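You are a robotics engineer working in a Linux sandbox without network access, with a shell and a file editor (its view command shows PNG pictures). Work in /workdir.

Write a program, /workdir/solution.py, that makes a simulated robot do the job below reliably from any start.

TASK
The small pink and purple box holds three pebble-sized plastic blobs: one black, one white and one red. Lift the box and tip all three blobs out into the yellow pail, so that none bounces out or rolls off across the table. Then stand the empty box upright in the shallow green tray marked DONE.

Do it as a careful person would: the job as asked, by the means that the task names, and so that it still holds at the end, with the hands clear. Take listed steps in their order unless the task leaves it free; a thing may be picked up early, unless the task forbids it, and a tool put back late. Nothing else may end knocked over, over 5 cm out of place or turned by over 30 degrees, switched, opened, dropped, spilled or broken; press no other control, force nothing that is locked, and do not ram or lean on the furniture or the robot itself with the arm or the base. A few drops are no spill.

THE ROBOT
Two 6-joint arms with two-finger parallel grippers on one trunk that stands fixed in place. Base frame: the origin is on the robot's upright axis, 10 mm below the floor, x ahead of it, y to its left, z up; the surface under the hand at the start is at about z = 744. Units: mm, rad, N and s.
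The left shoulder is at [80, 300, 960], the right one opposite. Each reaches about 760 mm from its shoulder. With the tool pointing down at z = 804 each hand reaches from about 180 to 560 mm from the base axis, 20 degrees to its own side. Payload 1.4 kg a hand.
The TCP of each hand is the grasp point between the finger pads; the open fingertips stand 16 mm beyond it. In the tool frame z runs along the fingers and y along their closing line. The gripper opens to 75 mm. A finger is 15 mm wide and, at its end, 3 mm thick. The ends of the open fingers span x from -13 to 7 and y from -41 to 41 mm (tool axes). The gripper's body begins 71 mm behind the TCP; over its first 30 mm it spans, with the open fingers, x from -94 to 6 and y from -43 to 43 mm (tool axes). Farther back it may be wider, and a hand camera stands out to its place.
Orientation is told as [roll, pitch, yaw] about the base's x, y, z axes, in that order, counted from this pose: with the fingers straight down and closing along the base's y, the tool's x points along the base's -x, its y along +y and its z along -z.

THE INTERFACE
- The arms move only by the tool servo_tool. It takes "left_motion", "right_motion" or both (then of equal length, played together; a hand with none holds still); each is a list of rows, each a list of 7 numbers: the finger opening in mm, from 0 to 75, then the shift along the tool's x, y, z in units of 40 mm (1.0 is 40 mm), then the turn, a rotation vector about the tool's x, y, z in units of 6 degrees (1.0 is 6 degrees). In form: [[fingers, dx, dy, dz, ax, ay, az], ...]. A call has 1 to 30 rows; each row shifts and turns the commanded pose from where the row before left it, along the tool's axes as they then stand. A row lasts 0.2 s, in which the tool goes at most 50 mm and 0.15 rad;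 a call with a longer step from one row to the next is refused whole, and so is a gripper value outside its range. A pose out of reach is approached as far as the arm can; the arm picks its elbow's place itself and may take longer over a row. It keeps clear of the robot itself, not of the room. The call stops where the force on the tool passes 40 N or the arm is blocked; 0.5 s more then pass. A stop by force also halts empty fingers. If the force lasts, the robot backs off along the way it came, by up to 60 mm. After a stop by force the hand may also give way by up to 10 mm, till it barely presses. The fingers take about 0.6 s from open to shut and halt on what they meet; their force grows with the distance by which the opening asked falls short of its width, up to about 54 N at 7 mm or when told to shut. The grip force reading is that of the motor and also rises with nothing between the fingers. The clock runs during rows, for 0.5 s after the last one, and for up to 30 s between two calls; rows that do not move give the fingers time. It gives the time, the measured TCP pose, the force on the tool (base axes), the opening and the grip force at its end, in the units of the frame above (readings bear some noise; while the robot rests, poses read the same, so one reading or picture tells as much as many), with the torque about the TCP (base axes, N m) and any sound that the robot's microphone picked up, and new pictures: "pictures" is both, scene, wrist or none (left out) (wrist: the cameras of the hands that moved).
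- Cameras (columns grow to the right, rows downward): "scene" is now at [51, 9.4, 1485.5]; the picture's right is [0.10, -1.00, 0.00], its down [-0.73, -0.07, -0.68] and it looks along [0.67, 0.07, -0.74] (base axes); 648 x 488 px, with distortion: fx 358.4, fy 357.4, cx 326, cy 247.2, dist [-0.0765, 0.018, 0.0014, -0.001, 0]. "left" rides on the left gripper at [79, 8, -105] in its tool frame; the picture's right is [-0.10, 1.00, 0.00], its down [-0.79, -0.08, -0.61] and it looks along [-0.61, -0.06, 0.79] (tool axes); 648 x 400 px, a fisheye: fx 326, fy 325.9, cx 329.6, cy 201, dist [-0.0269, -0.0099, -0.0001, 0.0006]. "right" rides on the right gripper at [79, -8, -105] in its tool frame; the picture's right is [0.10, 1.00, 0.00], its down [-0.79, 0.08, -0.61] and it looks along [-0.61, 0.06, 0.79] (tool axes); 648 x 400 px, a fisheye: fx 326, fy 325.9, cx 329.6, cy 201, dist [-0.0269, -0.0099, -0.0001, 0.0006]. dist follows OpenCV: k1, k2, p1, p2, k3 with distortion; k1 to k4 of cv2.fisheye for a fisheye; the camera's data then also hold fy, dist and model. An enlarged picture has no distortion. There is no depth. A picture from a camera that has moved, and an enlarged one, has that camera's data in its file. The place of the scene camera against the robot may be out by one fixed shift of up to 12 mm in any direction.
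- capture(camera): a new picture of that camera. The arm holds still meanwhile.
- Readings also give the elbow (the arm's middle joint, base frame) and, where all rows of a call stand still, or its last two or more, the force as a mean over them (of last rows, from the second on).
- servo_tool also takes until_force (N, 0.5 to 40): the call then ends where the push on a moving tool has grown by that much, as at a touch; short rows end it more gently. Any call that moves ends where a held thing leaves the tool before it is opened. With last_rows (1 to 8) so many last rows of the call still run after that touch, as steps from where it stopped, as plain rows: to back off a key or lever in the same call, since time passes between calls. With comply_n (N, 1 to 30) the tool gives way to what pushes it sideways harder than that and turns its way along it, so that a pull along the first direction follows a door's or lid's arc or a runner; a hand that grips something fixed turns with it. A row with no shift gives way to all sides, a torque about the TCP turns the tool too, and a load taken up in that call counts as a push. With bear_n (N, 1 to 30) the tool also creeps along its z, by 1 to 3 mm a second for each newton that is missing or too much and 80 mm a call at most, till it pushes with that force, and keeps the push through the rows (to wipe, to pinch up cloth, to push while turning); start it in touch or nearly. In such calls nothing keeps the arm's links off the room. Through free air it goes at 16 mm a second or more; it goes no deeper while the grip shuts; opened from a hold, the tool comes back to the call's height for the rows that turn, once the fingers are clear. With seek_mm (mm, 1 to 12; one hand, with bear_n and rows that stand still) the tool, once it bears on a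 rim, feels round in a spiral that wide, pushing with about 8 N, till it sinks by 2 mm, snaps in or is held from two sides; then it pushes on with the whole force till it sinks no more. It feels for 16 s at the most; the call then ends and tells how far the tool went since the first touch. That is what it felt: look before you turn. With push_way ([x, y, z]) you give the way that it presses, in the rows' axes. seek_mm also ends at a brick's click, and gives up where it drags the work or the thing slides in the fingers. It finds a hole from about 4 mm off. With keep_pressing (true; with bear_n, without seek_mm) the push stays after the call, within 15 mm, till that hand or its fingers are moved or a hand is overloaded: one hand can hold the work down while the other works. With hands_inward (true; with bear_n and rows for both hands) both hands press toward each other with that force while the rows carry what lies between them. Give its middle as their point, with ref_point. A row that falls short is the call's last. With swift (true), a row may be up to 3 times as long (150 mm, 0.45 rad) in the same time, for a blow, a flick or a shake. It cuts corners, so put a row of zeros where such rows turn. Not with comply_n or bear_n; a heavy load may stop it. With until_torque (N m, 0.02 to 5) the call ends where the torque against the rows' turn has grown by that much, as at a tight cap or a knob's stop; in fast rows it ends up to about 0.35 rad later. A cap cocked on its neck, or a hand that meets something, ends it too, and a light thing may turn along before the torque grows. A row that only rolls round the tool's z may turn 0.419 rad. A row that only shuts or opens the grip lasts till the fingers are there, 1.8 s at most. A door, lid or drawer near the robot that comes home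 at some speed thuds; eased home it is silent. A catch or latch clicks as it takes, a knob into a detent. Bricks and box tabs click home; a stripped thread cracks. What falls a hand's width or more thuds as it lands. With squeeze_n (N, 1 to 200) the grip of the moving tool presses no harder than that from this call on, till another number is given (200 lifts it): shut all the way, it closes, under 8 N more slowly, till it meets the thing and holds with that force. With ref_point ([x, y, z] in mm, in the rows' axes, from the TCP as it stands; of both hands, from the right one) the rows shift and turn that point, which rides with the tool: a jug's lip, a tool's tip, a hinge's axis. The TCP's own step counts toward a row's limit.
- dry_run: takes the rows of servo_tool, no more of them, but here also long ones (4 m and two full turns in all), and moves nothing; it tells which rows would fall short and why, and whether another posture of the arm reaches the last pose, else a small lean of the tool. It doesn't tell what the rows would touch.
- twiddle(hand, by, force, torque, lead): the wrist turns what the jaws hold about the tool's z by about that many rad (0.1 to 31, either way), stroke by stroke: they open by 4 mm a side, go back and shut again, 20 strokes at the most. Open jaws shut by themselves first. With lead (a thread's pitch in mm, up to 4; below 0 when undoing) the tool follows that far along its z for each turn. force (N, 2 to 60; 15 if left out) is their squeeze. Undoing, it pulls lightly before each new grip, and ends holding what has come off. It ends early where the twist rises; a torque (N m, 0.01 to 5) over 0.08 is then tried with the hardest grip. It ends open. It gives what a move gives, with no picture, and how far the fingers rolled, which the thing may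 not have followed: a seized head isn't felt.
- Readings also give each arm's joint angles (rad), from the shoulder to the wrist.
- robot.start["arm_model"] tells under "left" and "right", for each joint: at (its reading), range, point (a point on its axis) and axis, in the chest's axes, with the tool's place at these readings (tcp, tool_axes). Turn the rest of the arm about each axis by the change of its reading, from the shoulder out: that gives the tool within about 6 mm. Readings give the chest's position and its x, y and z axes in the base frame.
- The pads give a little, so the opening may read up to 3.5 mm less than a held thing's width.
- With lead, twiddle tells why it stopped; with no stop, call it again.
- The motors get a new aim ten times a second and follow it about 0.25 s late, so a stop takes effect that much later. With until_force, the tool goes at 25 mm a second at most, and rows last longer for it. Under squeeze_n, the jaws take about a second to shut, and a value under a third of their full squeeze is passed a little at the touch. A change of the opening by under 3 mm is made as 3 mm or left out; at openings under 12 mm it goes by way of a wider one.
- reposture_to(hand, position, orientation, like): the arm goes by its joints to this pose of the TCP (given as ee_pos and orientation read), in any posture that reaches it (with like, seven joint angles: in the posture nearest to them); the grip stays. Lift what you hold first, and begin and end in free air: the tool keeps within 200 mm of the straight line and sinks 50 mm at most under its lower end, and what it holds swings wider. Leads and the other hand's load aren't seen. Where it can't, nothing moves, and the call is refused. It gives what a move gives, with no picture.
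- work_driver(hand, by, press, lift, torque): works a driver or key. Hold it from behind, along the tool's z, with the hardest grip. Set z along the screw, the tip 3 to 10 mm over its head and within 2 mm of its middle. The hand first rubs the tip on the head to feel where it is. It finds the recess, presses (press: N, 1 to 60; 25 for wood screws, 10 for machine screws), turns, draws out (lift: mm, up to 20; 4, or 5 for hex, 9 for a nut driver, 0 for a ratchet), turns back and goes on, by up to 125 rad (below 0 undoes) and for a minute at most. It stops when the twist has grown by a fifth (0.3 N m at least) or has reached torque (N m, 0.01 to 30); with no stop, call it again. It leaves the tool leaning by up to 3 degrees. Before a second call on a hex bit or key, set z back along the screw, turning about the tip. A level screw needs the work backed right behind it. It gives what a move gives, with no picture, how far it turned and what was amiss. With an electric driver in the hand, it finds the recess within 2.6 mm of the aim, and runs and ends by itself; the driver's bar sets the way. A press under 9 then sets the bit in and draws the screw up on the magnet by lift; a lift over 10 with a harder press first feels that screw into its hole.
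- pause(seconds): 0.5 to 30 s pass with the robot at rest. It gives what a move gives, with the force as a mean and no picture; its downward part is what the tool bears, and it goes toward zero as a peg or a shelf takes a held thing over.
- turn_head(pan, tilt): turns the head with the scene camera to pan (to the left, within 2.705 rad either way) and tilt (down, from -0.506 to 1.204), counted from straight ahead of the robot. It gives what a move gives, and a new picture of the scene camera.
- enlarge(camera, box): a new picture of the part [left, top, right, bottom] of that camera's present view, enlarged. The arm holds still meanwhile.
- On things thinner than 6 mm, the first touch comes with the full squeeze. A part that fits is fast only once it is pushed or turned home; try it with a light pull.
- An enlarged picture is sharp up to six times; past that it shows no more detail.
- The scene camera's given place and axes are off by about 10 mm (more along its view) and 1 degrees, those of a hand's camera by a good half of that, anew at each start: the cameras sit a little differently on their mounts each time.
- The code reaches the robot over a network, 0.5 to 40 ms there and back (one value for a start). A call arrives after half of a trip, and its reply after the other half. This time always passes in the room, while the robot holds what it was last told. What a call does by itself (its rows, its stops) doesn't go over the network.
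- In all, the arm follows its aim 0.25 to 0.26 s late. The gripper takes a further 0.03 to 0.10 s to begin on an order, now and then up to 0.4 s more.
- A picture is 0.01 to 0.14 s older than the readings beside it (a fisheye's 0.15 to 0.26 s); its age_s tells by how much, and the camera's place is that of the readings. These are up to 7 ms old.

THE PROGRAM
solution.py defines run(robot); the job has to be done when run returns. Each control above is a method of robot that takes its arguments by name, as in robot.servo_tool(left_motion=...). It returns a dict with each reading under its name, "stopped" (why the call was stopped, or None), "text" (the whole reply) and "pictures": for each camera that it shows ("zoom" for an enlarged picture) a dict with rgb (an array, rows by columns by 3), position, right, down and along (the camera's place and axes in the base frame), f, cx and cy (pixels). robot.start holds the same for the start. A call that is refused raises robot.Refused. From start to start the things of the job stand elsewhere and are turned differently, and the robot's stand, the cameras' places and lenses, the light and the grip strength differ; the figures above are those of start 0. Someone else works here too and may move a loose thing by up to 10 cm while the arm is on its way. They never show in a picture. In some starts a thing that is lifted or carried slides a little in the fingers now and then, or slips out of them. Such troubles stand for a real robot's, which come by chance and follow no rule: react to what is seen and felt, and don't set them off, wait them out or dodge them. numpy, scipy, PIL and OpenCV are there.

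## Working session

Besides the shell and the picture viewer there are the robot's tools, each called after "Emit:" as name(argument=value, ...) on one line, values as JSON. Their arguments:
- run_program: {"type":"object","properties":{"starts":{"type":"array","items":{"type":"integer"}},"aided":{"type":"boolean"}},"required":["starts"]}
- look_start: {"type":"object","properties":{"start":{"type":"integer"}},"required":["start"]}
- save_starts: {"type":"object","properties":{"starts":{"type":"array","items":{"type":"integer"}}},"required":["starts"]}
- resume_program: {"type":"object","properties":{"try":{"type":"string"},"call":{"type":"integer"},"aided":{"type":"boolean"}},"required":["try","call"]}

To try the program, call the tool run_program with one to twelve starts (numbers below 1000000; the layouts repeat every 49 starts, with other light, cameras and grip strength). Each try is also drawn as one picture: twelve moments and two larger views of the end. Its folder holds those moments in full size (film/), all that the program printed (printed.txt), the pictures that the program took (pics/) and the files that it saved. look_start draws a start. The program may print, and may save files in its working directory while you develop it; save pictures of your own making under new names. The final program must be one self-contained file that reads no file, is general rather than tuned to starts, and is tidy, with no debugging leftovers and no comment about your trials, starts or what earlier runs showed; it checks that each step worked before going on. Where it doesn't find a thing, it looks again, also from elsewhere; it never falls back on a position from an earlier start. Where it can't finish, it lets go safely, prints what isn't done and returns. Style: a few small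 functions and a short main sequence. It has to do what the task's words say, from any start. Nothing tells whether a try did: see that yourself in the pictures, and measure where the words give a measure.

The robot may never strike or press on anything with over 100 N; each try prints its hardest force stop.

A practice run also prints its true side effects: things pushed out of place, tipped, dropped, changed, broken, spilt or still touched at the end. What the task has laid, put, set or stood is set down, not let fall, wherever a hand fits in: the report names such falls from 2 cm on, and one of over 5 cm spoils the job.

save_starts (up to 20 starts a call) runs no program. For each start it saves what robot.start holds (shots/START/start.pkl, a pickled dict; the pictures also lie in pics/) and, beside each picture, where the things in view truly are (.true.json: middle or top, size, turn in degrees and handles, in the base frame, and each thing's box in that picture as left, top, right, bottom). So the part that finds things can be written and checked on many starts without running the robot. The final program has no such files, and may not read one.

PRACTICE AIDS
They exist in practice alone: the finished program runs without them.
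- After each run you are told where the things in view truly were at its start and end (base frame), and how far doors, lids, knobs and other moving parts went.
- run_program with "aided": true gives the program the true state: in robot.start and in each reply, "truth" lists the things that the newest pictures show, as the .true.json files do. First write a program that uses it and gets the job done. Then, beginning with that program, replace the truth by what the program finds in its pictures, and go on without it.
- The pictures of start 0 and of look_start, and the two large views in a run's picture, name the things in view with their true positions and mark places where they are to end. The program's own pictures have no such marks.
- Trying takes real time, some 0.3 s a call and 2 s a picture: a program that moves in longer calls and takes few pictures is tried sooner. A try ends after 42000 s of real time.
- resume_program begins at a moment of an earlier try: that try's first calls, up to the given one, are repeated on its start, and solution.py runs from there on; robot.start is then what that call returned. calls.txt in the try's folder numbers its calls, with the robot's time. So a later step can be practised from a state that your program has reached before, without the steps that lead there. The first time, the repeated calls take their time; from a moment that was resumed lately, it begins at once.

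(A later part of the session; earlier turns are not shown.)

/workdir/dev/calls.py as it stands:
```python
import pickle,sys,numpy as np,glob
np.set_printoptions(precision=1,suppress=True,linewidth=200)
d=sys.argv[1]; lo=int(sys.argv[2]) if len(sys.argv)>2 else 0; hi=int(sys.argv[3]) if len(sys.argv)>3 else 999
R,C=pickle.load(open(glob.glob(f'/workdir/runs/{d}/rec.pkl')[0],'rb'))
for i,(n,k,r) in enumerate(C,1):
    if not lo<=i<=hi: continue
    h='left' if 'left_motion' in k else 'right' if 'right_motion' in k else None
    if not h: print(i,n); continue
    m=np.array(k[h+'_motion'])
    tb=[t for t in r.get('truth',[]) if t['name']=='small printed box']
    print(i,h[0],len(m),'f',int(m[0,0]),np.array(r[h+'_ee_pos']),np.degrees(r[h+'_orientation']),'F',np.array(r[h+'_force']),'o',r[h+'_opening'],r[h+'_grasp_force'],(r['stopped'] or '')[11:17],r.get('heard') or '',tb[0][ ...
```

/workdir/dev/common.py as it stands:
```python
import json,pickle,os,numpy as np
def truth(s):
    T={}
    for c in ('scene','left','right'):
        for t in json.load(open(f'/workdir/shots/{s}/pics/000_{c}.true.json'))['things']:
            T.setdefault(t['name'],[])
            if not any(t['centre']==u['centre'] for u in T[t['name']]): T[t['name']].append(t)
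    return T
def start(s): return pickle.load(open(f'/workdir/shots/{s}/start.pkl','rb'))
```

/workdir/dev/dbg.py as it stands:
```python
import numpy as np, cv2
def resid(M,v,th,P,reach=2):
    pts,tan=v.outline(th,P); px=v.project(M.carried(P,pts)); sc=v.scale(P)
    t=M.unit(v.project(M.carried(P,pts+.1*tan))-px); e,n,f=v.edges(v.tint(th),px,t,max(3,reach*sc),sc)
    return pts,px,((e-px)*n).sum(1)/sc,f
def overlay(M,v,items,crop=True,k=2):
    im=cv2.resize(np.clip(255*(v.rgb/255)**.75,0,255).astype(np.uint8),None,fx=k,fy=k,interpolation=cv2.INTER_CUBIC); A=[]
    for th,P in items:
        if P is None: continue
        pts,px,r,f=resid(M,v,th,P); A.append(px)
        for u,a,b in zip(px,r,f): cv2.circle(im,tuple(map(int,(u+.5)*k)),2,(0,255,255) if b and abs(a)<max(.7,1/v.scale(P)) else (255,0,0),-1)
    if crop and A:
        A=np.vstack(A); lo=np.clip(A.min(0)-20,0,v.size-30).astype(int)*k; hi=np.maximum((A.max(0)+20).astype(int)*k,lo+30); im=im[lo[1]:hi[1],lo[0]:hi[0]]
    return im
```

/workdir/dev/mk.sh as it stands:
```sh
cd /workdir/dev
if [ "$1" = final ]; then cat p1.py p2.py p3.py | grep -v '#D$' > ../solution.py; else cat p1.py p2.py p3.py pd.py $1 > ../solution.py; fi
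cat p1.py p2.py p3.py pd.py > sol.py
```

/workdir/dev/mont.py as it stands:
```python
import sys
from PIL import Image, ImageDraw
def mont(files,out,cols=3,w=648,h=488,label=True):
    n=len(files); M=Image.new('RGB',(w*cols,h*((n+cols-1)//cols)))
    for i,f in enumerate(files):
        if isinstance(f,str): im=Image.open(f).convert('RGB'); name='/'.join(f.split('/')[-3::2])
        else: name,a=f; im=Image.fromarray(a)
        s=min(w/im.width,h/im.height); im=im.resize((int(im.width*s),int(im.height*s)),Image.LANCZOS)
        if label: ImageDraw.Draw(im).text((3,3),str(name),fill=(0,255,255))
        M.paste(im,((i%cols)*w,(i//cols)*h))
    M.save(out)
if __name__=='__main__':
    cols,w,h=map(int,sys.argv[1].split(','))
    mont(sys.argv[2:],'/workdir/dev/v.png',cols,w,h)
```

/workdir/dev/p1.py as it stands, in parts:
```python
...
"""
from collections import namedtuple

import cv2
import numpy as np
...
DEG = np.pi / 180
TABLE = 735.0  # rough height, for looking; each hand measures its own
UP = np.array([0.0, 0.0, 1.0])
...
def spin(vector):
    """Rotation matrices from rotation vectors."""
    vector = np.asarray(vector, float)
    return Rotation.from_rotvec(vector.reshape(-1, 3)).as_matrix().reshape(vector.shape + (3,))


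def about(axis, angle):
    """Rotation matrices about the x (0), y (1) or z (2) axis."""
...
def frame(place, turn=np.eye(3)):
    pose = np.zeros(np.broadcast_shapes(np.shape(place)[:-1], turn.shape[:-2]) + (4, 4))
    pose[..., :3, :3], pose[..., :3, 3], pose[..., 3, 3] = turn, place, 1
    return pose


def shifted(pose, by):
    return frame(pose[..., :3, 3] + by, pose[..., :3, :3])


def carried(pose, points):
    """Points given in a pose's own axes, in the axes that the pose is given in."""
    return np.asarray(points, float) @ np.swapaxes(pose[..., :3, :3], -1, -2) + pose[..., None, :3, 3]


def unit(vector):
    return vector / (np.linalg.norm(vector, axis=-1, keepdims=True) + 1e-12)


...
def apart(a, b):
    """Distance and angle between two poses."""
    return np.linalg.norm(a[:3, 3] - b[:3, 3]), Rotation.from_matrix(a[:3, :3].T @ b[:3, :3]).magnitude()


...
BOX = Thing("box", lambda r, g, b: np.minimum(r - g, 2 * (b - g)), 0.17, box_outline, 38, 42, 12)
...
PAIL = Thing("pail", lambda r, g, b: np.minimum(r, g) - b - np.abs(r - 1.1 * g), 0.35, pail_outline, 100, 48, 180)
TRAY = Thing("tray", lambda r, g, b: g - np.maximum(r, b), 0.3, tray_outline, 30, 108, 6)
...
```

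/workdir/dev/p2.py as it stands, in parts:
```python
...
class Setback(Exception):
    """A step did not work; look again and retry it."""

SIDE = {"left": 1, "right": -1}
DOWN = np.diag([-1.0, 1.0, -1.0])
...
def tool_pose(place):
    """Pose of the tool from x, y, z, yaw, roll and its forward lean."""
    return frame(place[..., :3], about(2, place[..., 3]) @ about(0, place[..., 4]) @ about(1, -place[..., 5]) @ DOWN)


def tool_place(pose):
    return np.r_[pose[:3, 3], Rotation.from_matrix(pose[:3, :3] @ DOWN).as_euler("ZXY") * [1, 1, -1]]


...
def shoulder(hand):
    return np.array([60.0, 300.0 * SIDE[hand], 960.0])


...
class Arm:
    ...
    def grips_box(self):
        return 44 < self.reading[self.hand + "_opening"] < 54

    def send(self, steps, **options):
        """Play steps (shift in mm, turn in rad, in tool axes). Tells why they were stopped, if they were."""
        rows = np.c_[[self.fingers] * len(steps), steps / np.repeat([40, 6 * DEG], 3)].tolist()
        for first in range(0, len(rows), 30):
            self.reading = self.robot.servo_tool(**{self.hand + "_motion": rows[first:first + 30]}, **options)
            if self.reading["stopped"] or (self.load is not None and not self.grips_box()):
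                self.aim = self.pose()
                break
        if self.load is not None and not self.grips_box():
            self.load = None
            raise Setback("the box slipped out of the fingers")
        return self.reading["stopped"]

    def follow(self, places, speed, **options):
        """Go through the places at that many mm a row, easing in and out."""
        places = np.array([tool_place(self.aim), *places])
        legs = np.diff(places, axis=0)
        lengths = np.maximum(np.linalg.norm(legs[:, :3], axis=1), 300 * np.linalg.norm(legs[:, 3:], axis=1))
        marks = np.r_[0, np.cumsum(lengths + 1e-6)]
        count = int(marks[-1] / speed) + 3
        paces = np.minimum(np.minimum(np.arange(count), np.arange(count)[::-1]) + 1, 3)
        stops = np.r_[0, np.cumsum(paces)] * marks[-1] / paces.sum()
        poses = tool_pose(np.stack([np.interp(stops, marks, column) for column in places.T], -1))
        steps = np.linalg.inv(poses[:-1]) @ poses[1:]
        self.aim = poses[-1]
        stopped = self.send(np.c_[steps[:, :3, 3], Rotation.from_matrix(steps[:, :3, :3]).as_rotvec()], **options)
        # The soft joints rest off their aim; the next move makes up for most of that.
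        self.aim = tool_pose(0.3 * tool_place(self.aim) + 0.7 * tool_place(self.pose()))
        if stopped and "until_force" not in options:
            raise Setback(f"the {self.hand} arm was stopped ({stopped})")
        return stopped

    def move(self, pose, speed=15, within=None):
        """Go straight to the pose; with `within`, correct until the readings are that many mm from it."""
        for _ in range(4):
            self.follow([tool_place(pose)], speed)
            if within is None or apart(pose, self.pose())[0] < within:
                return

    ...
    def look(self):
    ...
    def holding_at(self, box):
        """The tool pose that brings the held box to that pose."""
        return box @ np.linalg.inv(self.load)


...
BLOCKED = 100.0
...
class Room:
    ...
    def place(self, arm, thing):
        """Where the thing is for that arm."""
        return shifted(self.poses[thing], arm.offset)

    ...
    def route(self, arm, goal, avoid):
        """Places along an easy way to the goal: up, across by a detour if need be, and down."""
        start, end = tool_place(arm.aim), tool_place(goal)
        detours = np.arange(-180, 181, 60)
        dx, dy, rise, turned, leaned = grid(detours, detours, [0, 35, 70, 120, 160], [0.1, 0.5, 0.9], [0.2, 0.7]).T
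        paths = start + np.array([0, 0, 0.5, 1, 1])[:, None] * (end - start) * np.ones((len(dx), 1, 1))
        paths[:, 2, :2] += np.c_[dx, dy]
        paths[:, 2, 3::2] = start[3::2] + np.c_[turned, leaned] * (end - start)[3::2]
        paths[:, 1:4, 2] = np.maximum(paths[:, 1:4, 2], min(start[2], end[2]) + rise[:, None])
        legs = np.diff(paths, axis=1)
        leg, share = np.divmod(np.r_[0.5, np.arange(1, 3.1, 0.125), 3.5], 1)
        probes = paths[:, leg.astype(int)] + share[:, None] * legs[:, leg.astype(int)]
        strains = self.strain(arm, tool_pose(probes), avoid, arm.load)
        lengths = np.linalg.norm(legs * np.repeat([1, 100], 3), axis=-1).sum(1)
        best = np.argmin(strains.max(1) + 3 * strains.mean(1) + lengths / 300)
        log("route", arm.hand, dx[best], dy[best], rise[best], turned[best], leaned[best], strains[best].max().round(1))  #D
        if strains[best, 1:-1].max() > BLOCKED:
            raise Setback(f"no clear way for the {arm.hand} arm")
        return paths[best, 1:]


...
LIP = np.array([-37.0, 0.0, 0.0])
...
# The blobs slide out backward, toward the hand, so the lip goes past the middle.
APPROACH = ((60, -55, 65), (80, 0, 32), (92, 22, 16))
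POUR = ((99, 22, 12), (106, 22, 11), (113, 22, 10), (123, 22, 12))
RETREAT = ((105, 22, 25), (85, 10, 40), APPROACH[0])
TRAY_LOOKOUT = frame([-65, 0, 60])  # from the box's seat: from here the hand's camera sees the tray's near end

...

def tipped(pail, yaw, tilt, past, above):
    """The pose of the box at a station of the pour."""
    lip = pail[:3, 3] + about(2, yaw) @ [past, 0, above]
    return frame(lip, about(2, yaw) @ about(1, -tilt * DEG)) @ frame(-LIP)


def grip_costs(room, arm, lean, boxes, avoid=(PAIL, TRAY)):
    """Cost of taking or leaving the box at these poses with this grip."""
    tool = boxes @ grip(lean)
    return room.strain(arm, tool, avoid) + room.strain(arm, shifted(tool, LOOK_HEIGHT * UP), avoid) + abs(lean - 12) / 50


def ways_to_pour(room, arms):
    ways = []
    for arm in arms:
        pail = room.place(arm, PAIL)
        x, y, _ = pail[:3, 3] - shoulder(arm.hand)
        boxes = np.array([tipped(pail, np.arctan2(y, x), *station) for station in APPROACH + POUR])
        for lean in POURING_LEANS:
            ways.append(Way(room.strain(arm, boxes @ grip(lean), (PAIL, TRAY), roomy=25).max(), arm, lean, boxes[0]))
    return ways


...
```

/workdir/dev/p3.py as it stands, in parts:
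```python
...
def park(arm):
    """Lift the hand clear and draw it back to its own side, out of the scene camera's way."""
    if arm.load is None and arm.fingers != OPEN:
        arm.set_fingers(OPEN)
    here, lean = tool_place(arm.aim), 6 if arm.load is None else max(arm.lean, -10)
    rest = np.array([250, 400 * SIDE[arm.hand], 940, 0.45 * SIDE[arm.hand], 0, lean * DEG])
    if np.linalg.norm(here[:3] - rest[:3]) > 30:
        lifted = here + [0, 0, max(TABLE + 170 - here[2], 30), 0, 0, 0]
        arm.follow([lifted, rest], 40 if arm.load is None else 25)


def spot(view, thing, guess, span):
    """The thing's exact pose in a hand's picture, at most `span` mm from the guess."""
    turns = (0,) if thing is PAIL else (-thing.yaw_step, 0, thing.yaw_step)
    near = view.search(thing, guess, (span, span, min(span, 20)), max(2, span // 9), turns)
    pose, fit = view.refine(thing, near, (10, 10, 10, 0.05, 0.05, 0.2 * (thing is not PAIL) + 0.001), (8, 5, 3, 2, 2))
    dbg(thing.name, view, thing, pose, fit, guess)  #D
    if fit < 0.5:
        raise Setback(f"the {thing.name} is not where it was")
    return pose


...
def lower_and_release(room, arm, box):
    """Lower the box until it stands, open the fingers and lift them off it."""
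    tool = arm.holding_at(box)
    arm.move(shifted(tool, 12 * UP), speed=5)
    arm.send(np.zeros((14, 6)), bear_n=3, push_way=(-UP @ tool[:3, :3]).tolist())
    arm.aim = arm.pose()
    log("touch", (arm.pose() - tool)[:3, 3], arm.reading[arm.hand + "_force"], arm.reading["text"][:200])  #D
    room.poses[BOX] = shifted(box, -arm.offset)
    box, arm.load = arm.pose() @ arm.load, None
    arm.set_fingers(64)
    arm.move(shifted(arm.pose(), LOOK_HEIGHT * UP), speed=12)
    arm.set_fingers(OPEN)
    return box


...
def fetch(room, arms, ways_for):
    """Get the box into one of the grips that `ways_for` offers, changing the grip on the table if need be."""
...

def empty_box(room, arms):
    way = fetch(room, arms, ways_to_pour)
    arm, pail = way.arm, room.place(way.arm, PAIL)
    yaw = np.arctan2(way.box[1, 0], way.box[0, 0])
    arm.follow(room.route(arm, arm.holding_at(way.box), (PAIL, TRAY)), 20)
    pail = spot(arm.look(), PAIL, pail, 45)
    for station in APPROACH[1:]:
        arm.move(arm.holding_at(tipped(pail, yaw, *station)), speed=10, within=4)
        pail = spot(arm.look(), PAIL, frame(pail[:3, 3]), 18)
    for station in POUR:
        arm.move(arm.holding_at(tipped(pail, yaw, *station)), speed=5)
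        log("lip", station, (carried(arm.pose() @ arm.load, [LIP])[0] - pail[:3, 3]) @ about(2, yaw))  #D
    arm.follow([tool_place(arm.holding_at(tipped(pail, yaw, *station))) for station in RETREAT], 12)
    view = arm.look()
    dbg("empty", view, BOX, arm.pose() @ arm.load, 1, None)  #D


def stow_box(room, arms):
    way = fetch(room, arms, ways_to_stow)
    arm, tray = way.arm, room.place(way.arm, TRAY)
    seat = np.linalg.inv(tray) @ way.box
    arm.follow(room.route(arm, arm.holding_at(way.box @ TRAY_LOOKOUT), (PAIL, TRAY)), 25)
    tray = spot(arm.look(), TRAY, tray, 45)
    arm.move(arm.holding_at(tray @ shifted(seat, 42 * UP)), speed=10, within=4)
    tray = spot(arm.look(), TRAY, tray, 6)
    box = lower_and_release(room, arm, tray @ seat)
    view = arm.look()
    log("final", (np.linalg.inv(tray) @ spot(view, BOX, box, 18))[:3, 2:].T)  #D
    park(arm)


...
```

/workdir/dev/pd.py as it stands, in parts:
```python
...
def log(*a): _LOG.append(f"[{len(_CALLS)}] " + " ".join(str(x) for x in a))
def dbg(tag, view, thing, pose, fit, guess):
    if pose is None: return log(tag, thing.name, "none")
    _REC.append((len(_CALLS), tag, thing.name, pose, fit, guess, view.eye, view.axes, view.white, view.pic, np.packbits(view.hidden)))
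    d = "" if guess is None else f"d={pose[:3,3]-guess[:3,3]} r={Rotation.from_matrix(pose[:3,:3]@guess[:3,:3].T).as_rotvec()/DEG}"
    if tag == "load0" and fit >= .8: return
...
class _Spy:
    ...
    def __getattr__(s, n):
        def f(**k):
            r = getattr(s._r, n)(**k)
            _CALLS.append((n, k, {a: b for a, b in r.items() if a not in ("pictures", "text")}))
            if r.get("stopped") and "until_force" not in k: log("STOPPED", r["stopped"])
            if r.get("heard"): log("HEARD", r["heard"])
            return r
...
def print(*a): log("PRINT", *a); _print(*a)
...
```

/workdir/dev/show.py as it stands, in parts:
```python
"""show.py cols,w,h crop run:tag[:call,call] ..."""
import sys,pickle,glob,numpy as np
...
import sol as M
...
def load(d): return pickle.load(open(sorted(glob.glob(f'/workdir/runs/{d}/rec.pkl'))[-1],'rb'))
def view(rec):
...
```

```bash
cd /workdir && python3 dev/calls.py 010_start4 46 66; grep "^\[\(4[89]\|5.\|6[0-5]\)\]" runs/010_start4/log.txt | grep -v "mount\|load" | cut -c1-140
```

```text
46 l 13 f 0 [726.6 217.9 875.6] [-178.1  -76.8  169.5] F [-2.1 -0.6  1.7] o 49.4 25.9   [726.0, 216.0, 885.0]
47 l 30 f 0 [690.3 224.2 928.8] [ -0.7 -42.5  -7.3] F [-1.8  0.7  1.2] o 49.4 26.4   [698.0, 223.0, 928.0]
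48 l 1 f 0 [690.3 224.2 928.8] [ -0.7 -42.5  -7.3] F [-1.4  0.7  1.1] o 49.4 25.8   [698.0, 223.0, 928.0]
49 capture
50 l 23 f 0 [687.9 225.  922.7] [ -0.7 -41.4  -7.3] F [ 3.  -0.7  0.1] o 49.4 26.7   [695.0, 223.0, 920.0]
51 turn_head
52 capture
53 l 21 f 0 [618.8  98.2 830. ] [-12.6 -21.7  39.5] F [-3.1  1.5  1.4] o 49.4 26.0   [622.0, 101.0, 817.0]
54 l 1 f 0 [617.3  98.9 829.6] [-12.2 -21.5  39.4] F [-2.4  0.6  0.9] o 49.4 26.2   [626.0, 100.0, 826.0]
55 l 30 f 0 [534.8  87.2 777.9] [-9.6 -0.9 54.2] F [12.1 -3.1 -1.4] o 49.4 25.9   [537.0, 89.0, 771.0]
56 l 16 f 0 [504.7  77.8 770.5] [-11.7  11.5  62.8] F [ 4.8 -1.9  2.3] o 49.4 26.3   [507.0, 78.0, 765.0]
57 l 14 f 0 [504.9  78.2 770.1] [-11.7  11.5  62.8] F [-2.1  0.2  5.8] o 49.4 26.1   [507.0, 78.0, 765.0]
58 l 5 f 64 [501.1  81.5 759.6] [-10.4  10.9  62.9] F [ 0.1 -0.2  3. ] o 64.5 0.1   [508.0, 84.0, 754.0]
59 l 7 f 64 [487.3  88.6 797.1] [-5.7 10.4 63.6] F [ 3.5 -0.5 -2.3] o 64.5 0.1   [494.0, 91.0, 754.0]
60 l 5 f 75 [487.5  89.6 796.5] [-5.7 10.5 63.6] F [ 0.3  0.4 -0.2] o 75.0 0.0   [494.0, 91.0, 754.0]
61 capture
62 l 15 f 75 [251.9 400.8 942.2] [ 0.5 -6.1 25.7] F [ 1.1 -1.  -0.4] o 75.0 0.1   [494.0, 91.0, 754.0]
63 r 18 f 75 [478.6  79.  836.6] [  0.3 -30.2  62.4] F [-9.5 -9.9 -0.6] o 75.0 0.2   [494.0, 91.0, 754.0]
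64 r 1 f 75 [479.2  79.4 836.8] [  0.2 -30.3  62.4] F [-5.3 -5.4  0.7] o 75.0 0.1   [494.0, 91.0, 754.0]
65 r 6 f 75 [492.5  89.  794.9] [  2.7 -28.6  64. ] F [-2.7 -1.6  0.3] o 75.0 0.1   [494.0, 91.0, 754.0]
66 r 3 f 75 [495.1  87.9 794. ] [  2.9 -28.2  64.2] F [-4.9 -3.3  0.5] o 75.0 0.1   [494.0, 91.0, 754.0]
[48] empty box [681.6 224.5 931.6] fit=1.00 
[49] scene tray [ 497.2 -163.7  741.1] fit=1.00 d=[ 15.   -5.4 -23.9] r=[0.1 0.3 0. ]
[49] ways [('l', 30, 9.6), ('r', 0, 0.2), ('r', 10, 0.0), ('r', 20, 0.2), ('r', 30, 0.4)]
[49] route left -120.0 0.0 0.0 0.5 0.2 103.7
[49] PRINT Setback: no clear way for the left arm
[51] scene tray [ 496.8 -163.6  741.6] fit=1.00 d=[ 14.6  -5.4 -23.4] r=[ 0.1  0.3 -0. ]
[52] scene tray [ 497.  -163.6  741.4] fit=1.00 d=[ 14.8  -5.4 -23.6] r=[0.1 0.3 0. ]
[52] ways [('l', 30, 9.6), ('r', 0, 0.2), ('r', 10, 0.0), ('r', 20, 0.2), ('r', 30, 0.4)]
[52] route left 0.0 0.0 0.0 0.5 0.2 0.0
[57] touch [73.5 35.3  7.2] [-2.1, 0.2, 5.8] time_s: 115.0
[61] scene box [490.9  82.2 755.2] fit=0.83 d=[ 65.9  52.2 -17.8] r=[ -0.    0.1 -11.9]
[61] scene pail [ 638.7 -116.1  833.7] fit=0.15 d=[ -55.5 -311.5   -1.3] r=[-0.   0.  10.4]
[61] scene tray [ 497.1 -163.7  741.2] fit=1.00 d=[ 14.8  -5.5 -23.8] r=[ 0.1  0.2 -0. ]
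[61] ways [('l', 30, 9.6), ('r', 0, 0.2), ('r', 10, 0.0), ('r', 20, 0.2), ('r', 30, 0.4)]
[61] take right 30 0.7 direct 0.7 relay 0.5
[62] route right 0.0 0.0 0.0 0.5 0.7 0.0
[64] box box [493.3  85.5 766.4] fit=1.00 d=[13.7  5.2 -6.6] r=[-0.6  3.3  2.2]
```

```bash
cd /workdir && cat > dev/fric.py <<'E'
import sys; sys.path.insert(0,'/workdir/dev')
import numpy as np, sol as M
from show import load
from common import start
from scipy.spatial.transform import Rotation as Ro
def joints(hand,tool):
    wrist=M.carried(tool,[M.WRIST])[0]; x,y,z=wrist-M.shoulder(hand); swing=np.arctan2(y,x)
    axes=M.about(2,-swing)@tool[:3,:3]; side=np.arcsin(axes[1,2]); link=np.arctan2(axes[0,2],axes[2,2])%(2*np.pi)
    out,up=np.hypot(x,y)-20-74*np.sin(link),z-74*np.cos(link); st=np.hypot(out,up)
    bend=np.arccos(np.clip((st**2-264**2-252.2**2)/(2*264*252.2),-1,1)); raised=np.arctan2(out,up)-np.arctan2(252.2*np.sin(bend),264+252.2*np.cos(bend))
    h=M.about(1,link)[:,0]
    return np.array([swing,raised,bend,link-raised-bend-M.ELBOW_BEND,side,np.arctan2(axes[:,1]@h,axes[:,0]@h)])
def pose(r,h): return M.frame(r[h+'_ee_pos'],Ro.from_euler('xyz',r[h+'_orientation']).as_matrix()@M.DOWN)
if __name__=='__main__':
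    d=sys.argv[1]; R,C=load(d); s=int(d.split('start')[1]); h=sys.argv[2]; cmd=pose(start(s),h); q0=joints(h,cmd)
    np.set_printoptions(precision=1,suppress=True,sign=' ')
    for i,(n,k,r) in enumerate(C,1):
        if h+'_motion' not in k: continue
        for row in np.array(k[h+'_motion']): cmd=cmd@M.frame(row[1:4]*40,M.spin(row[4:]*6*M.DEG))
        P=pose(r,h); q=joints(h,P)
        if int(sys.argv[3])<=i<=int(sys.argv[4]) and len(k[h+'_motion'])>1: print(i,len(k[h+'_motion']),'dq',np.degrees(q-q0).round().astype(int),'err',np.degrees(q-joints(h,cmd)),(P-cmd)[:3,3].round().astype(int),'BEAR' if 'bear_n' in k else '')
        if 'bear_n' in k: cmd=P
        q0=q
E
python3 dev/fric.py 010_start5 left 0 56
```

```text
1 8 dq [ 28 -34  27   2   0  -1] err [-0.3  0.4 -0.2 -0.2  0.6  0.2] [ 1  1 -1] 
5 10 dq [-34  41 -26 -19   1   9] err [ 0.2 -0.9  1.2 -0.6  0.1  0.4] [-3  1  1] 
7 5 dq [ 0  4  2 -8  0  0] err [-0.2 -0.4 -0.8  0.9  0.3 -0.1] [ 2 -1  6] 
8 3 dq [ 0  0  2 -2  0  0] err [-0.3 -0.2 -0.2  0.4  0.1 -0.4] [ 0 -1  2] 
10 7 dq [ 1  4  2 -7  0  1] err [-0.3 -0.6 -0.4  0.4  0.2 -0.1] [ 3 -2  5] 
11 3 dq [ 0  0  1  0  0  0] err [-0.3 -0.6  0.   0.2  0.3 -0. ] [ 1 -1  4] 
12 5 dq [ 0  0  0  0  0  0] err [-0.3 -0.5  0.   0.2  0.3  0.3] [ 1 -1  3] 
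13 6 dq [ 0 -2 -1  4  0  0] err [-0.2  1.   0.4 -0.2  0.3 -0.1] [-5  0 -8] 
14 4 dq [ 0 -1 -1  1  0  0] err [-0.1  1.1  0.2  0.   0.1 -0.2] [-5  1 -8] 
17 12 dq [-12  14 -30  22   9  55] err [ 0.4 -0.1 -0.3  0.3 -0.2 -0.2] [ 2  2  2] 
19 7 dq [ 0  2  1 -2  0  0] err [ 0.2 -0.5 -0.   0.3 -0.2 -0.1] [ 1  1  4] 
20 14 dq [ 0  2  1 -3  0  0] err [ 0.2  1.4  0.6 -2.5 -0.2 -0.1] [  2   1 -13] BEAR
21 5 dq [ 0  1  0  0  0  0] err [-0.   0.7 -0.1  0.   0.   0. ] [-2  1 -5] 
22 8 dq [ 0 -4 -4  9  0  0] err [-0.1  2.   1.8 -2.2  0.1  0. ] [ -5   1 -23] 
23 5 dq [ 0  0 -1  1  0  0] err [-0.   1.9  1.3 -1.7  0.  -0. ] [ -4   1 -20] 
25 30 dq [ -12   -7   10   -2    6 -163] err [ 0.1  2.2  0.3 -1.1 -0.6  0.3] [ -2   0 -19] 
26 3 dq [ -3  -2  10 -11   9  -5] err [ 0.1  2.   0.4 -1.  -0.3  0.3] [ -3   1 -18] 
28 4 dq [ 0  1  4 -7  0  0] err [-0.   1.1 -0.1 -0.9  0.1  0.1] [ 1  0 -7] 
29 3 dq [ 0  1  0 -1  0  0] err [-0.   1.3  0.1 -1.3  0.5  0.2] [ 1  1 -9] 
31 8 dq [ 0  4  2 -7 -1  0] err [-0.1  1.1 -0.3 -0.8  0.5  0.2] [ 1 -1 -6] 
32 3 dq [ 0  0  0 -1  0  0] err [-0.2  1.2 -0.2 -1.2  0.7  0.1] [ 1 -1 -7] 
33 5 dq [ 0  0  0  0  0  0] err [-0.2  1.3 -0.1 -1.4  0.4  0.2] [ 0 -1 -8] 
34 5 dq [ 0 -2  0  3  0  0] err [-0.1  2.9  0.4 -1.9  0.3  0. ] [ -4   3 -22] 
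35 4 dq [ 0 -1  0  1  0  0] err [-0.1  2.9  0.8 -1.6  0.1 -0. ] [ -6   4 -24] 
36 3 dq [ 0 -1 -1  0  0  0] err [-0.   2.7  0.6 -1.2 -0.1 -0.1] [ -6   3 -23] 
39 30 dq [  7  -4 -30  11 -31  89] err [-0.  -0.5  3.5 -2.2 -0.1 -0.2] [ -4   2 -13] 
40 5 dq [ -3   5 -12   0   8  15] err [ 0.1 -0.7  4.  -2.8 -0.4 -0.3] [ -2   2 -13] 
42 12 dq [ -1  -1  19 -35   1   0] err [ 0.   1.4  1.2 -0.8 -0.1 -0.3] [ -2   2 -21] 
44 9 dq [  0   0  14 -26   0   0] err [-0.   2.2  0.4 -0.9  0.2 -0.1] [ -1   1 -23] 
46 10 dq [  0   0   8 -14   0   0] err [-0.1  2.9 -0.3 -0.1  0.3 -0.1] [ -2   1 -29] 
47 11 dq [  0   0   7 -15   0   0] err [-0.2  2.5 -0.1  0.   0.4 -0. ] [ -2   0 -27] 
48 10 dq [  0   2   4 -14   0   0] err [-0.2  1.4 -0.6  0.2  0.4 -0.2] [  0  -2 -12] 
49 12 dq [  0   6   3 -18   0   0] err [-0.3  1.4 -0.7  0.6  0.3 -0.2] [  0  -2 -13] 
50 30 dq [  0  -4 -59 125  -1   1] err [-0.1 -0.4  3.4 -2.7  0.  -0.1] [ -1  -1 -12] 
53 29 dq [  4   0  43 -10 -24 101] err [-0.4  2.6  0.4 -1.8  0.8 -0.1] [ -5   1 -22] 
55 4 dq [ 0  0  0  0  0  0] err [-0.5  1.8  0.4 -0.8  1.  -0.2] [ -6   1 -17] 
56 14 dq [ 0  2  0 -4 -2  0] err [-0.3  4.  -0.  -4.5 -0.9 -0.2] [  0  -5 -27] BEAR
```

```bash
cd /workdir && cat > dev/pour.py <<'E'
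import sys,glob; sys.path.insert(0,'/workdir/dev')
import numpy as np, sol as M
from show import load
from fric import pose
for d in sys.argv[1:]:
    R,C=load(d); print(d); L=[r for r in R if r[1]=='pail']; E=[r for r in R if r[1]=='empty']
    pail=None
    for c in range(L[0][0],E[-1][0]-1):
        n,k,r=C[c-1]
        if 'truth' not in r: continue
        h='left' if 'left_motion' in k else 'right'
        T={t['name']:t for t in r['truth']}
        if 'small pail' in T: pail=np.array(T['small pail']['centre'])+[0,0,50]
        if 'small printed box' not in T or pail is None: continue
        b=T['small printed box']; x,y,_=pail-M.shoulder(h); yaw=np.arctan2(y,x); t=b['tilt']
        if t<50: continue
        rel=(np.array(b['centre'])-pail)@M.about(2,yaw); lip=rel+M.about(1,-t*M.DEG)@[-37,0,19]
        P=[q for q in L if q[0]==c]; s=''
        if P:
            B=[q for q in R if q[0]==c and q[1].startswith('load')]
            s=f'LOOK pail-based {np.degrees(np.arccos(P[0][3][:3,2]@B[-1][3][:3,2])):.0f} reading {np.degrees(np.arccos(B[-1][3][2,2])):.0f} est lip {((M.carried(B[-1][3],[M.LIP])[0]-P[0][3][:3,3])@M.about(2,yaw)).round()}'
        if P or t>95: print(' ',c,'tilt',t,'lip',lip.round(),s,r.get('heard') or '')
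E
python3 dev/pour.py 010_start2 010_start3 010_start4 010_start5; python3 dev/show.py 4,400,330 1 010_start2:load1 010_start4:load1:73 010_start3:load1:16 010_start{2,3,4,5}:empty
```

```text
010_start2
  39 tilt 53 lip [-68.   1.  60.] LOOK pail-based 54 reading 59 est lip [-71.   3.  51.] 
  41 tilt 71 lip [ 4. -1. 30.] LOOK pail-based 72 reading 76 est lip [ 3. -2. 30.] 
  43 tilt 86 lip [24.  1.  6.] LOOK pail-based 86 reading 92 est lip [25.  1.  9.] 
  45 tilt 97 lip [27.  3. 11.]  
  46 tilt 103 lip [29.  3.  8.]  
  47 tilt 113 lip [33.  3.  3.]  thud, thud
010_start3
  40 tilt 58 lip [-62.  -3.  74.] LOOK pail-based 60 reading 61 est lip [-63.  -3.  69.] 
  42 tilt 77 lip [ 2. -3. 28.] LOOK pail-based 77 reading 80 est lip [ 0. -2. 29.] 
  44 tilt 89 lip [25. -3. 14.] LOOK pail-based 88 reading 92 est lip [24. -1. 16.] 
  46 tilt 103 lip [27. -4. 13.]  
  47 tilt 111 lip [29. -2. 17.]  
  48 tilt 121 lip [31. -3.  9.]  thud
010_start4
  37 tilt 64 lip [-71. -14.  79.] LOOK pail-based 61 reading 60 est lip [-70. -14.  81.] 
  40 tilt 83 lip [-2.  1. 33.] LOOK pail-based 81 reading 80 est lip [-2. -1. 33.] 
  42 tilt 95 lip [21.  2. 16.] LOOK pail-based 92 reading 92 est lip [22.  1. 16.] 
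  43 tilt 102 lip [21.  2. 12.]  
  44 tilt 109 lip [20.  1. 12.]  thud
  45 tilt 116 lip [21.  1. 12.]  
  46 tilt 126 lip [17.  1.  9.]  
010_start5
  41 tilt 58 lip [-63.   4.  73.] LOOK pail-based 60 reading 61 est lip [-65.   7.  67.] 
  43 tilt 75 lip [ 2. -2. 28.] LOOK pail-based 74 reading 77 est lip [-0.  1. 28.] 
  45 tilt 88 lip [25. -2. 10.] LOOK pail-based 88 reading 92 est lip [23.  2. 12.] 
  47 tilt 102 lip [27. -5.  7.]  
  48 tilt 111 lip [34. -5. 20.]  thud, thud
  49 tilt 119 lip [33. -5.  9.]  
```

View /workdir/dev/v.png

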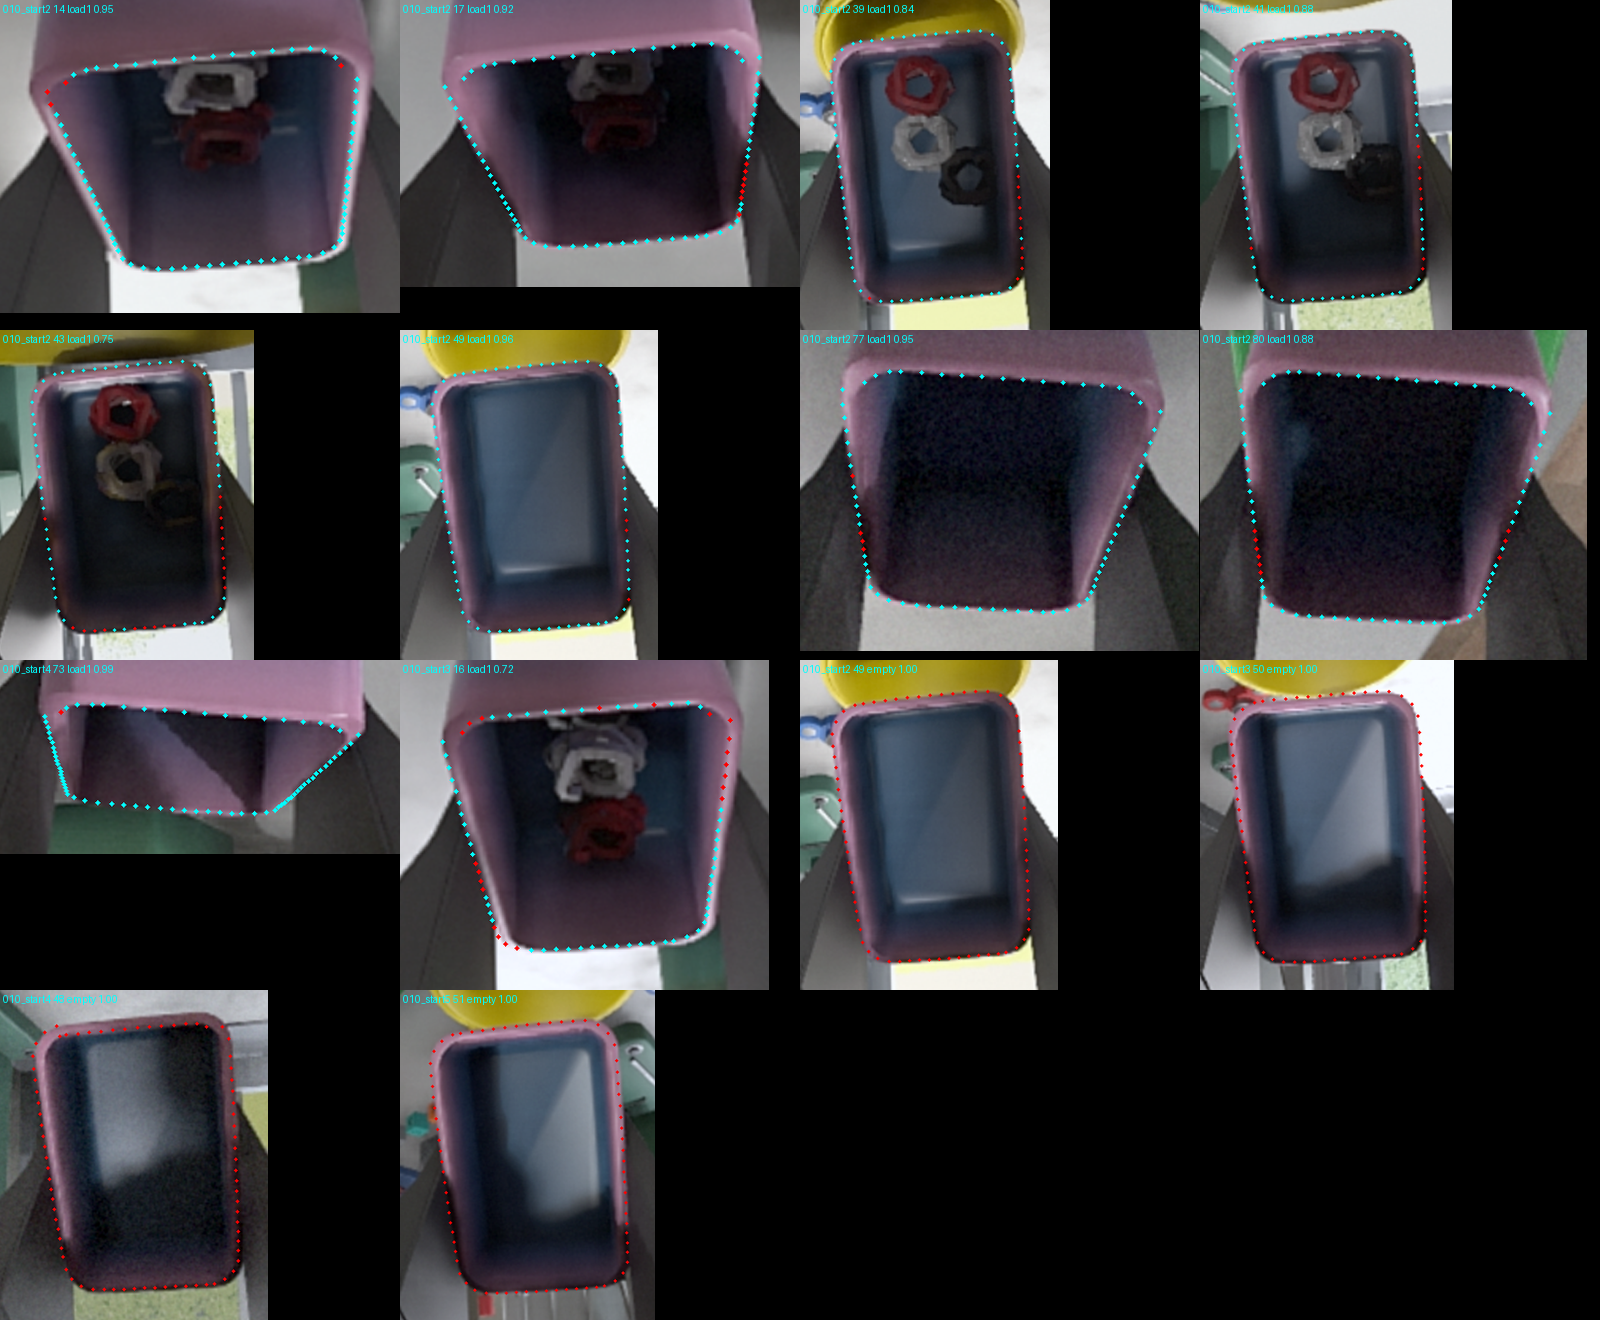

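```bash
cd /workdir && python3 - <<'E'
s=open('dev/p2.py').read()
a=s.index("        # The soft joints rest"); b=s.index("    def move(")
s=s[:a].replace("        stopped = self.send(np.c_[steps","        self.send(np.c_[steps")+'''        distance, angle = apart(self.aim, self.pose())
        if distance > 40 or angle > 10 * DEG:
            self.aim = self.pose()
            raise Setback(f"the {self.hand} arm fell short")
        # The soft joints rest off their aim; the next move makes up for most of that.
        self.aim = tool_pose(0.3 * tool_place(self.aim) + 0.7 * tool_place(self.pose()))

'''+s[b:]
s=s.replace("def follow(self, places, speed, **options):","def follow(self, places, speed):").replace(".as_rotvec()], **options)",".as_rotvec()])")
a=s.index("    def send("); b=s.index("    def follow(")
s=s[:a]+'''    def send(self, steps, **options):
        """Play steps: shifts in mm and turns in rad, in tool axes."""
        rows = np.c_[[self.fingers] * len(steps), steps / np.repeat([40, 6 * DEG], 3)].tolist()
        for first in range(0, len(rows), 30):
            self.reading = self.robot.servo_tool(**{self.hand + "_motion": rows[first:first + 30]}, **options)
            if self.load is not None and not self.grips_box():
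                self.aim, self.load = self.pose(), None
                raise Setback("the box slipped out of the fingers")
            if self.reading["stopped"]:
                self.aim = self.pose()
                raise Setback(self.reading["stopped"])

'''+s[b:]
a=s.index("APPROACH = "); b=s.index("TRAY_LOOKOUT =")
s=s[:a]+'''APPROACH = ((60, -55, 65), (80, 0, 32), (90, 21, 18))
POUR = tuple((tilt, 21, np.interp(tilt, [92, 104], [16, 10])) for tilt in (*range(92, 115, 2), 117, 120))
RETREAT = ((105, 20, 25), (85, 0, 40), (60, -80, 60))
'''+s[b:]
a=s.index("def tipped("); b=s.index("def grip_costs(")
s=s[:a]+'''def tipped(pail, tilt, past, above):
    """The pose of the box at a station of the pour."""
    return pail @ frame([past, 0, above], about(1, -tilt * DEG)) @ frame(-LIP)


def faced_pail(room, arm):
    """The pail's pose for that arm, with its x axis pointing away from the shoulder."""
    middle = room.place(arm, PAIL)[:3, 3]
    x, y, _ = middle - shoulder(arm.hand)
    return frame(middle, about(2, np.arctan2(y, x)))


'''+s[b:]
s=s.replace('''        pail = room.place(arm, PAIL)
        x, y, _ = pail[:3, 3] - shoulder(arm.hand)
        boxes = np.array([tipped(pail, np.arctan2(y, x), *station) for station in APPROACH + POUR])
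''','''        boxes = np.array([tipped(faced_pail(room, arm), *station) for station in APPROACH + POUR])
''')
s=s.replace("if strains[best, 1:-1].max() > BLOCKED:","if strains[best].max() > strains[best, [0, -1]].max() + BLOCKED / 2:")
open('dev/p2.py','w').write(s)

s=open('dev/p3.py').read()
s=s.replace('''        lifted = here + [0, 0, max(TABLE + 170 - here[2], 30), 0, 0, 0]
        arm.follow([lifted, rest], 40 if arm.load is None else 25)
''','''        lifted = np.r_[here[:2], max(here[2], TABLE + 100), here[3:]]
        drawn = np.r_[here[:2] + 60 * unit(shoulder(arm.hand)[:2] - here[:2]), max(here[2] + 20, TABLE + 170), here[3:]]
        arm.follow([lifted, drawn, rest], 40 if arm.load is None else 25)
''')
s=s.replace('''    arm.aim = arm.pose()
    log("touch", (arm.pose() - tool)[:3, 3], arm.reading[arm.hand + "_force"], arm.reading["text"][:200])  #D
''','''    arm.aim = shifted(arm.pose(), -10 * UP)
    log("touch", (arm.pose() - tool)[:3, 3], arm.reading[arm.hand + "_force"])  #D
    arm.move(arm.pose())
''')
a=s.index("def empty_box("); b=s.index("def stow_box(")
s=s[:a]+'''def empty_box(room, arms):
    way = fetch(room, arms, ways_to_pour)
    arm = way.arm
    arm.follow(room.route(arm, arm.holding_at(way.box), (PAIL, TRAY)), 20)
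    pail = spot(arm.look(), PAIL, faced_pail(room, arm), 45)
    for station in APPROACH[1:]:
        arm.move(arm.holding_at(tipped(pail, *station)), speed=10, within=4)
        pail = spot(arm.look(), PAIL, pail, 18)
    for number, station in enumerate(POUR):
        arm.move(arm.holding_at(tipped(pail, *station)), speed=6)
        log("lip", station, carried(np.linalg.inv(pail) @ arm.pose() @ arm.load, [LIP])[0])  #D
        if number % 3 == 2:
            with suppress(NotSeen):
                pail = spot(arm.look(), PAIL, pail, 6)
    arm.follow([tool_place(arm.holding_at(tipped(pail, *station))) for station in RETREAT], 12)
    view = arm.look()
    dbg("empty", view, BOX, arm.pose() @ arm.load, 1, None)  #D


'''+s[b:]
s=s.replace('''        raise Setback(f"the {thing.name} is not where it was")''','''        raise NotSeen(f"the {thing.name} is not where it was")''')
open('dev/p3.py','w').write(s)
s=open('dev/p2.py').read()
s=s.replace('''SIDE = {''','''class NotSeen(Setback):
    """A hand's camera does not show the thing where it should be."""


SIDE = {''')
open('dev/p2.py','w').write(s)
s=open('dev/p1.py').read()
s=s.replace("from collections import namedtuple\n","from collections import namedtuple\nfrom contextlib import suppress\n")
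open('dev/p1.py','w').write(s)
s=open('dev/pd.py').read()
s=s.replace('("pictures", "text")','("pictures",)')
open('dev/pd.py','w').write(s)
E
sh dev/mk.sh
```

```text
(no output)
```

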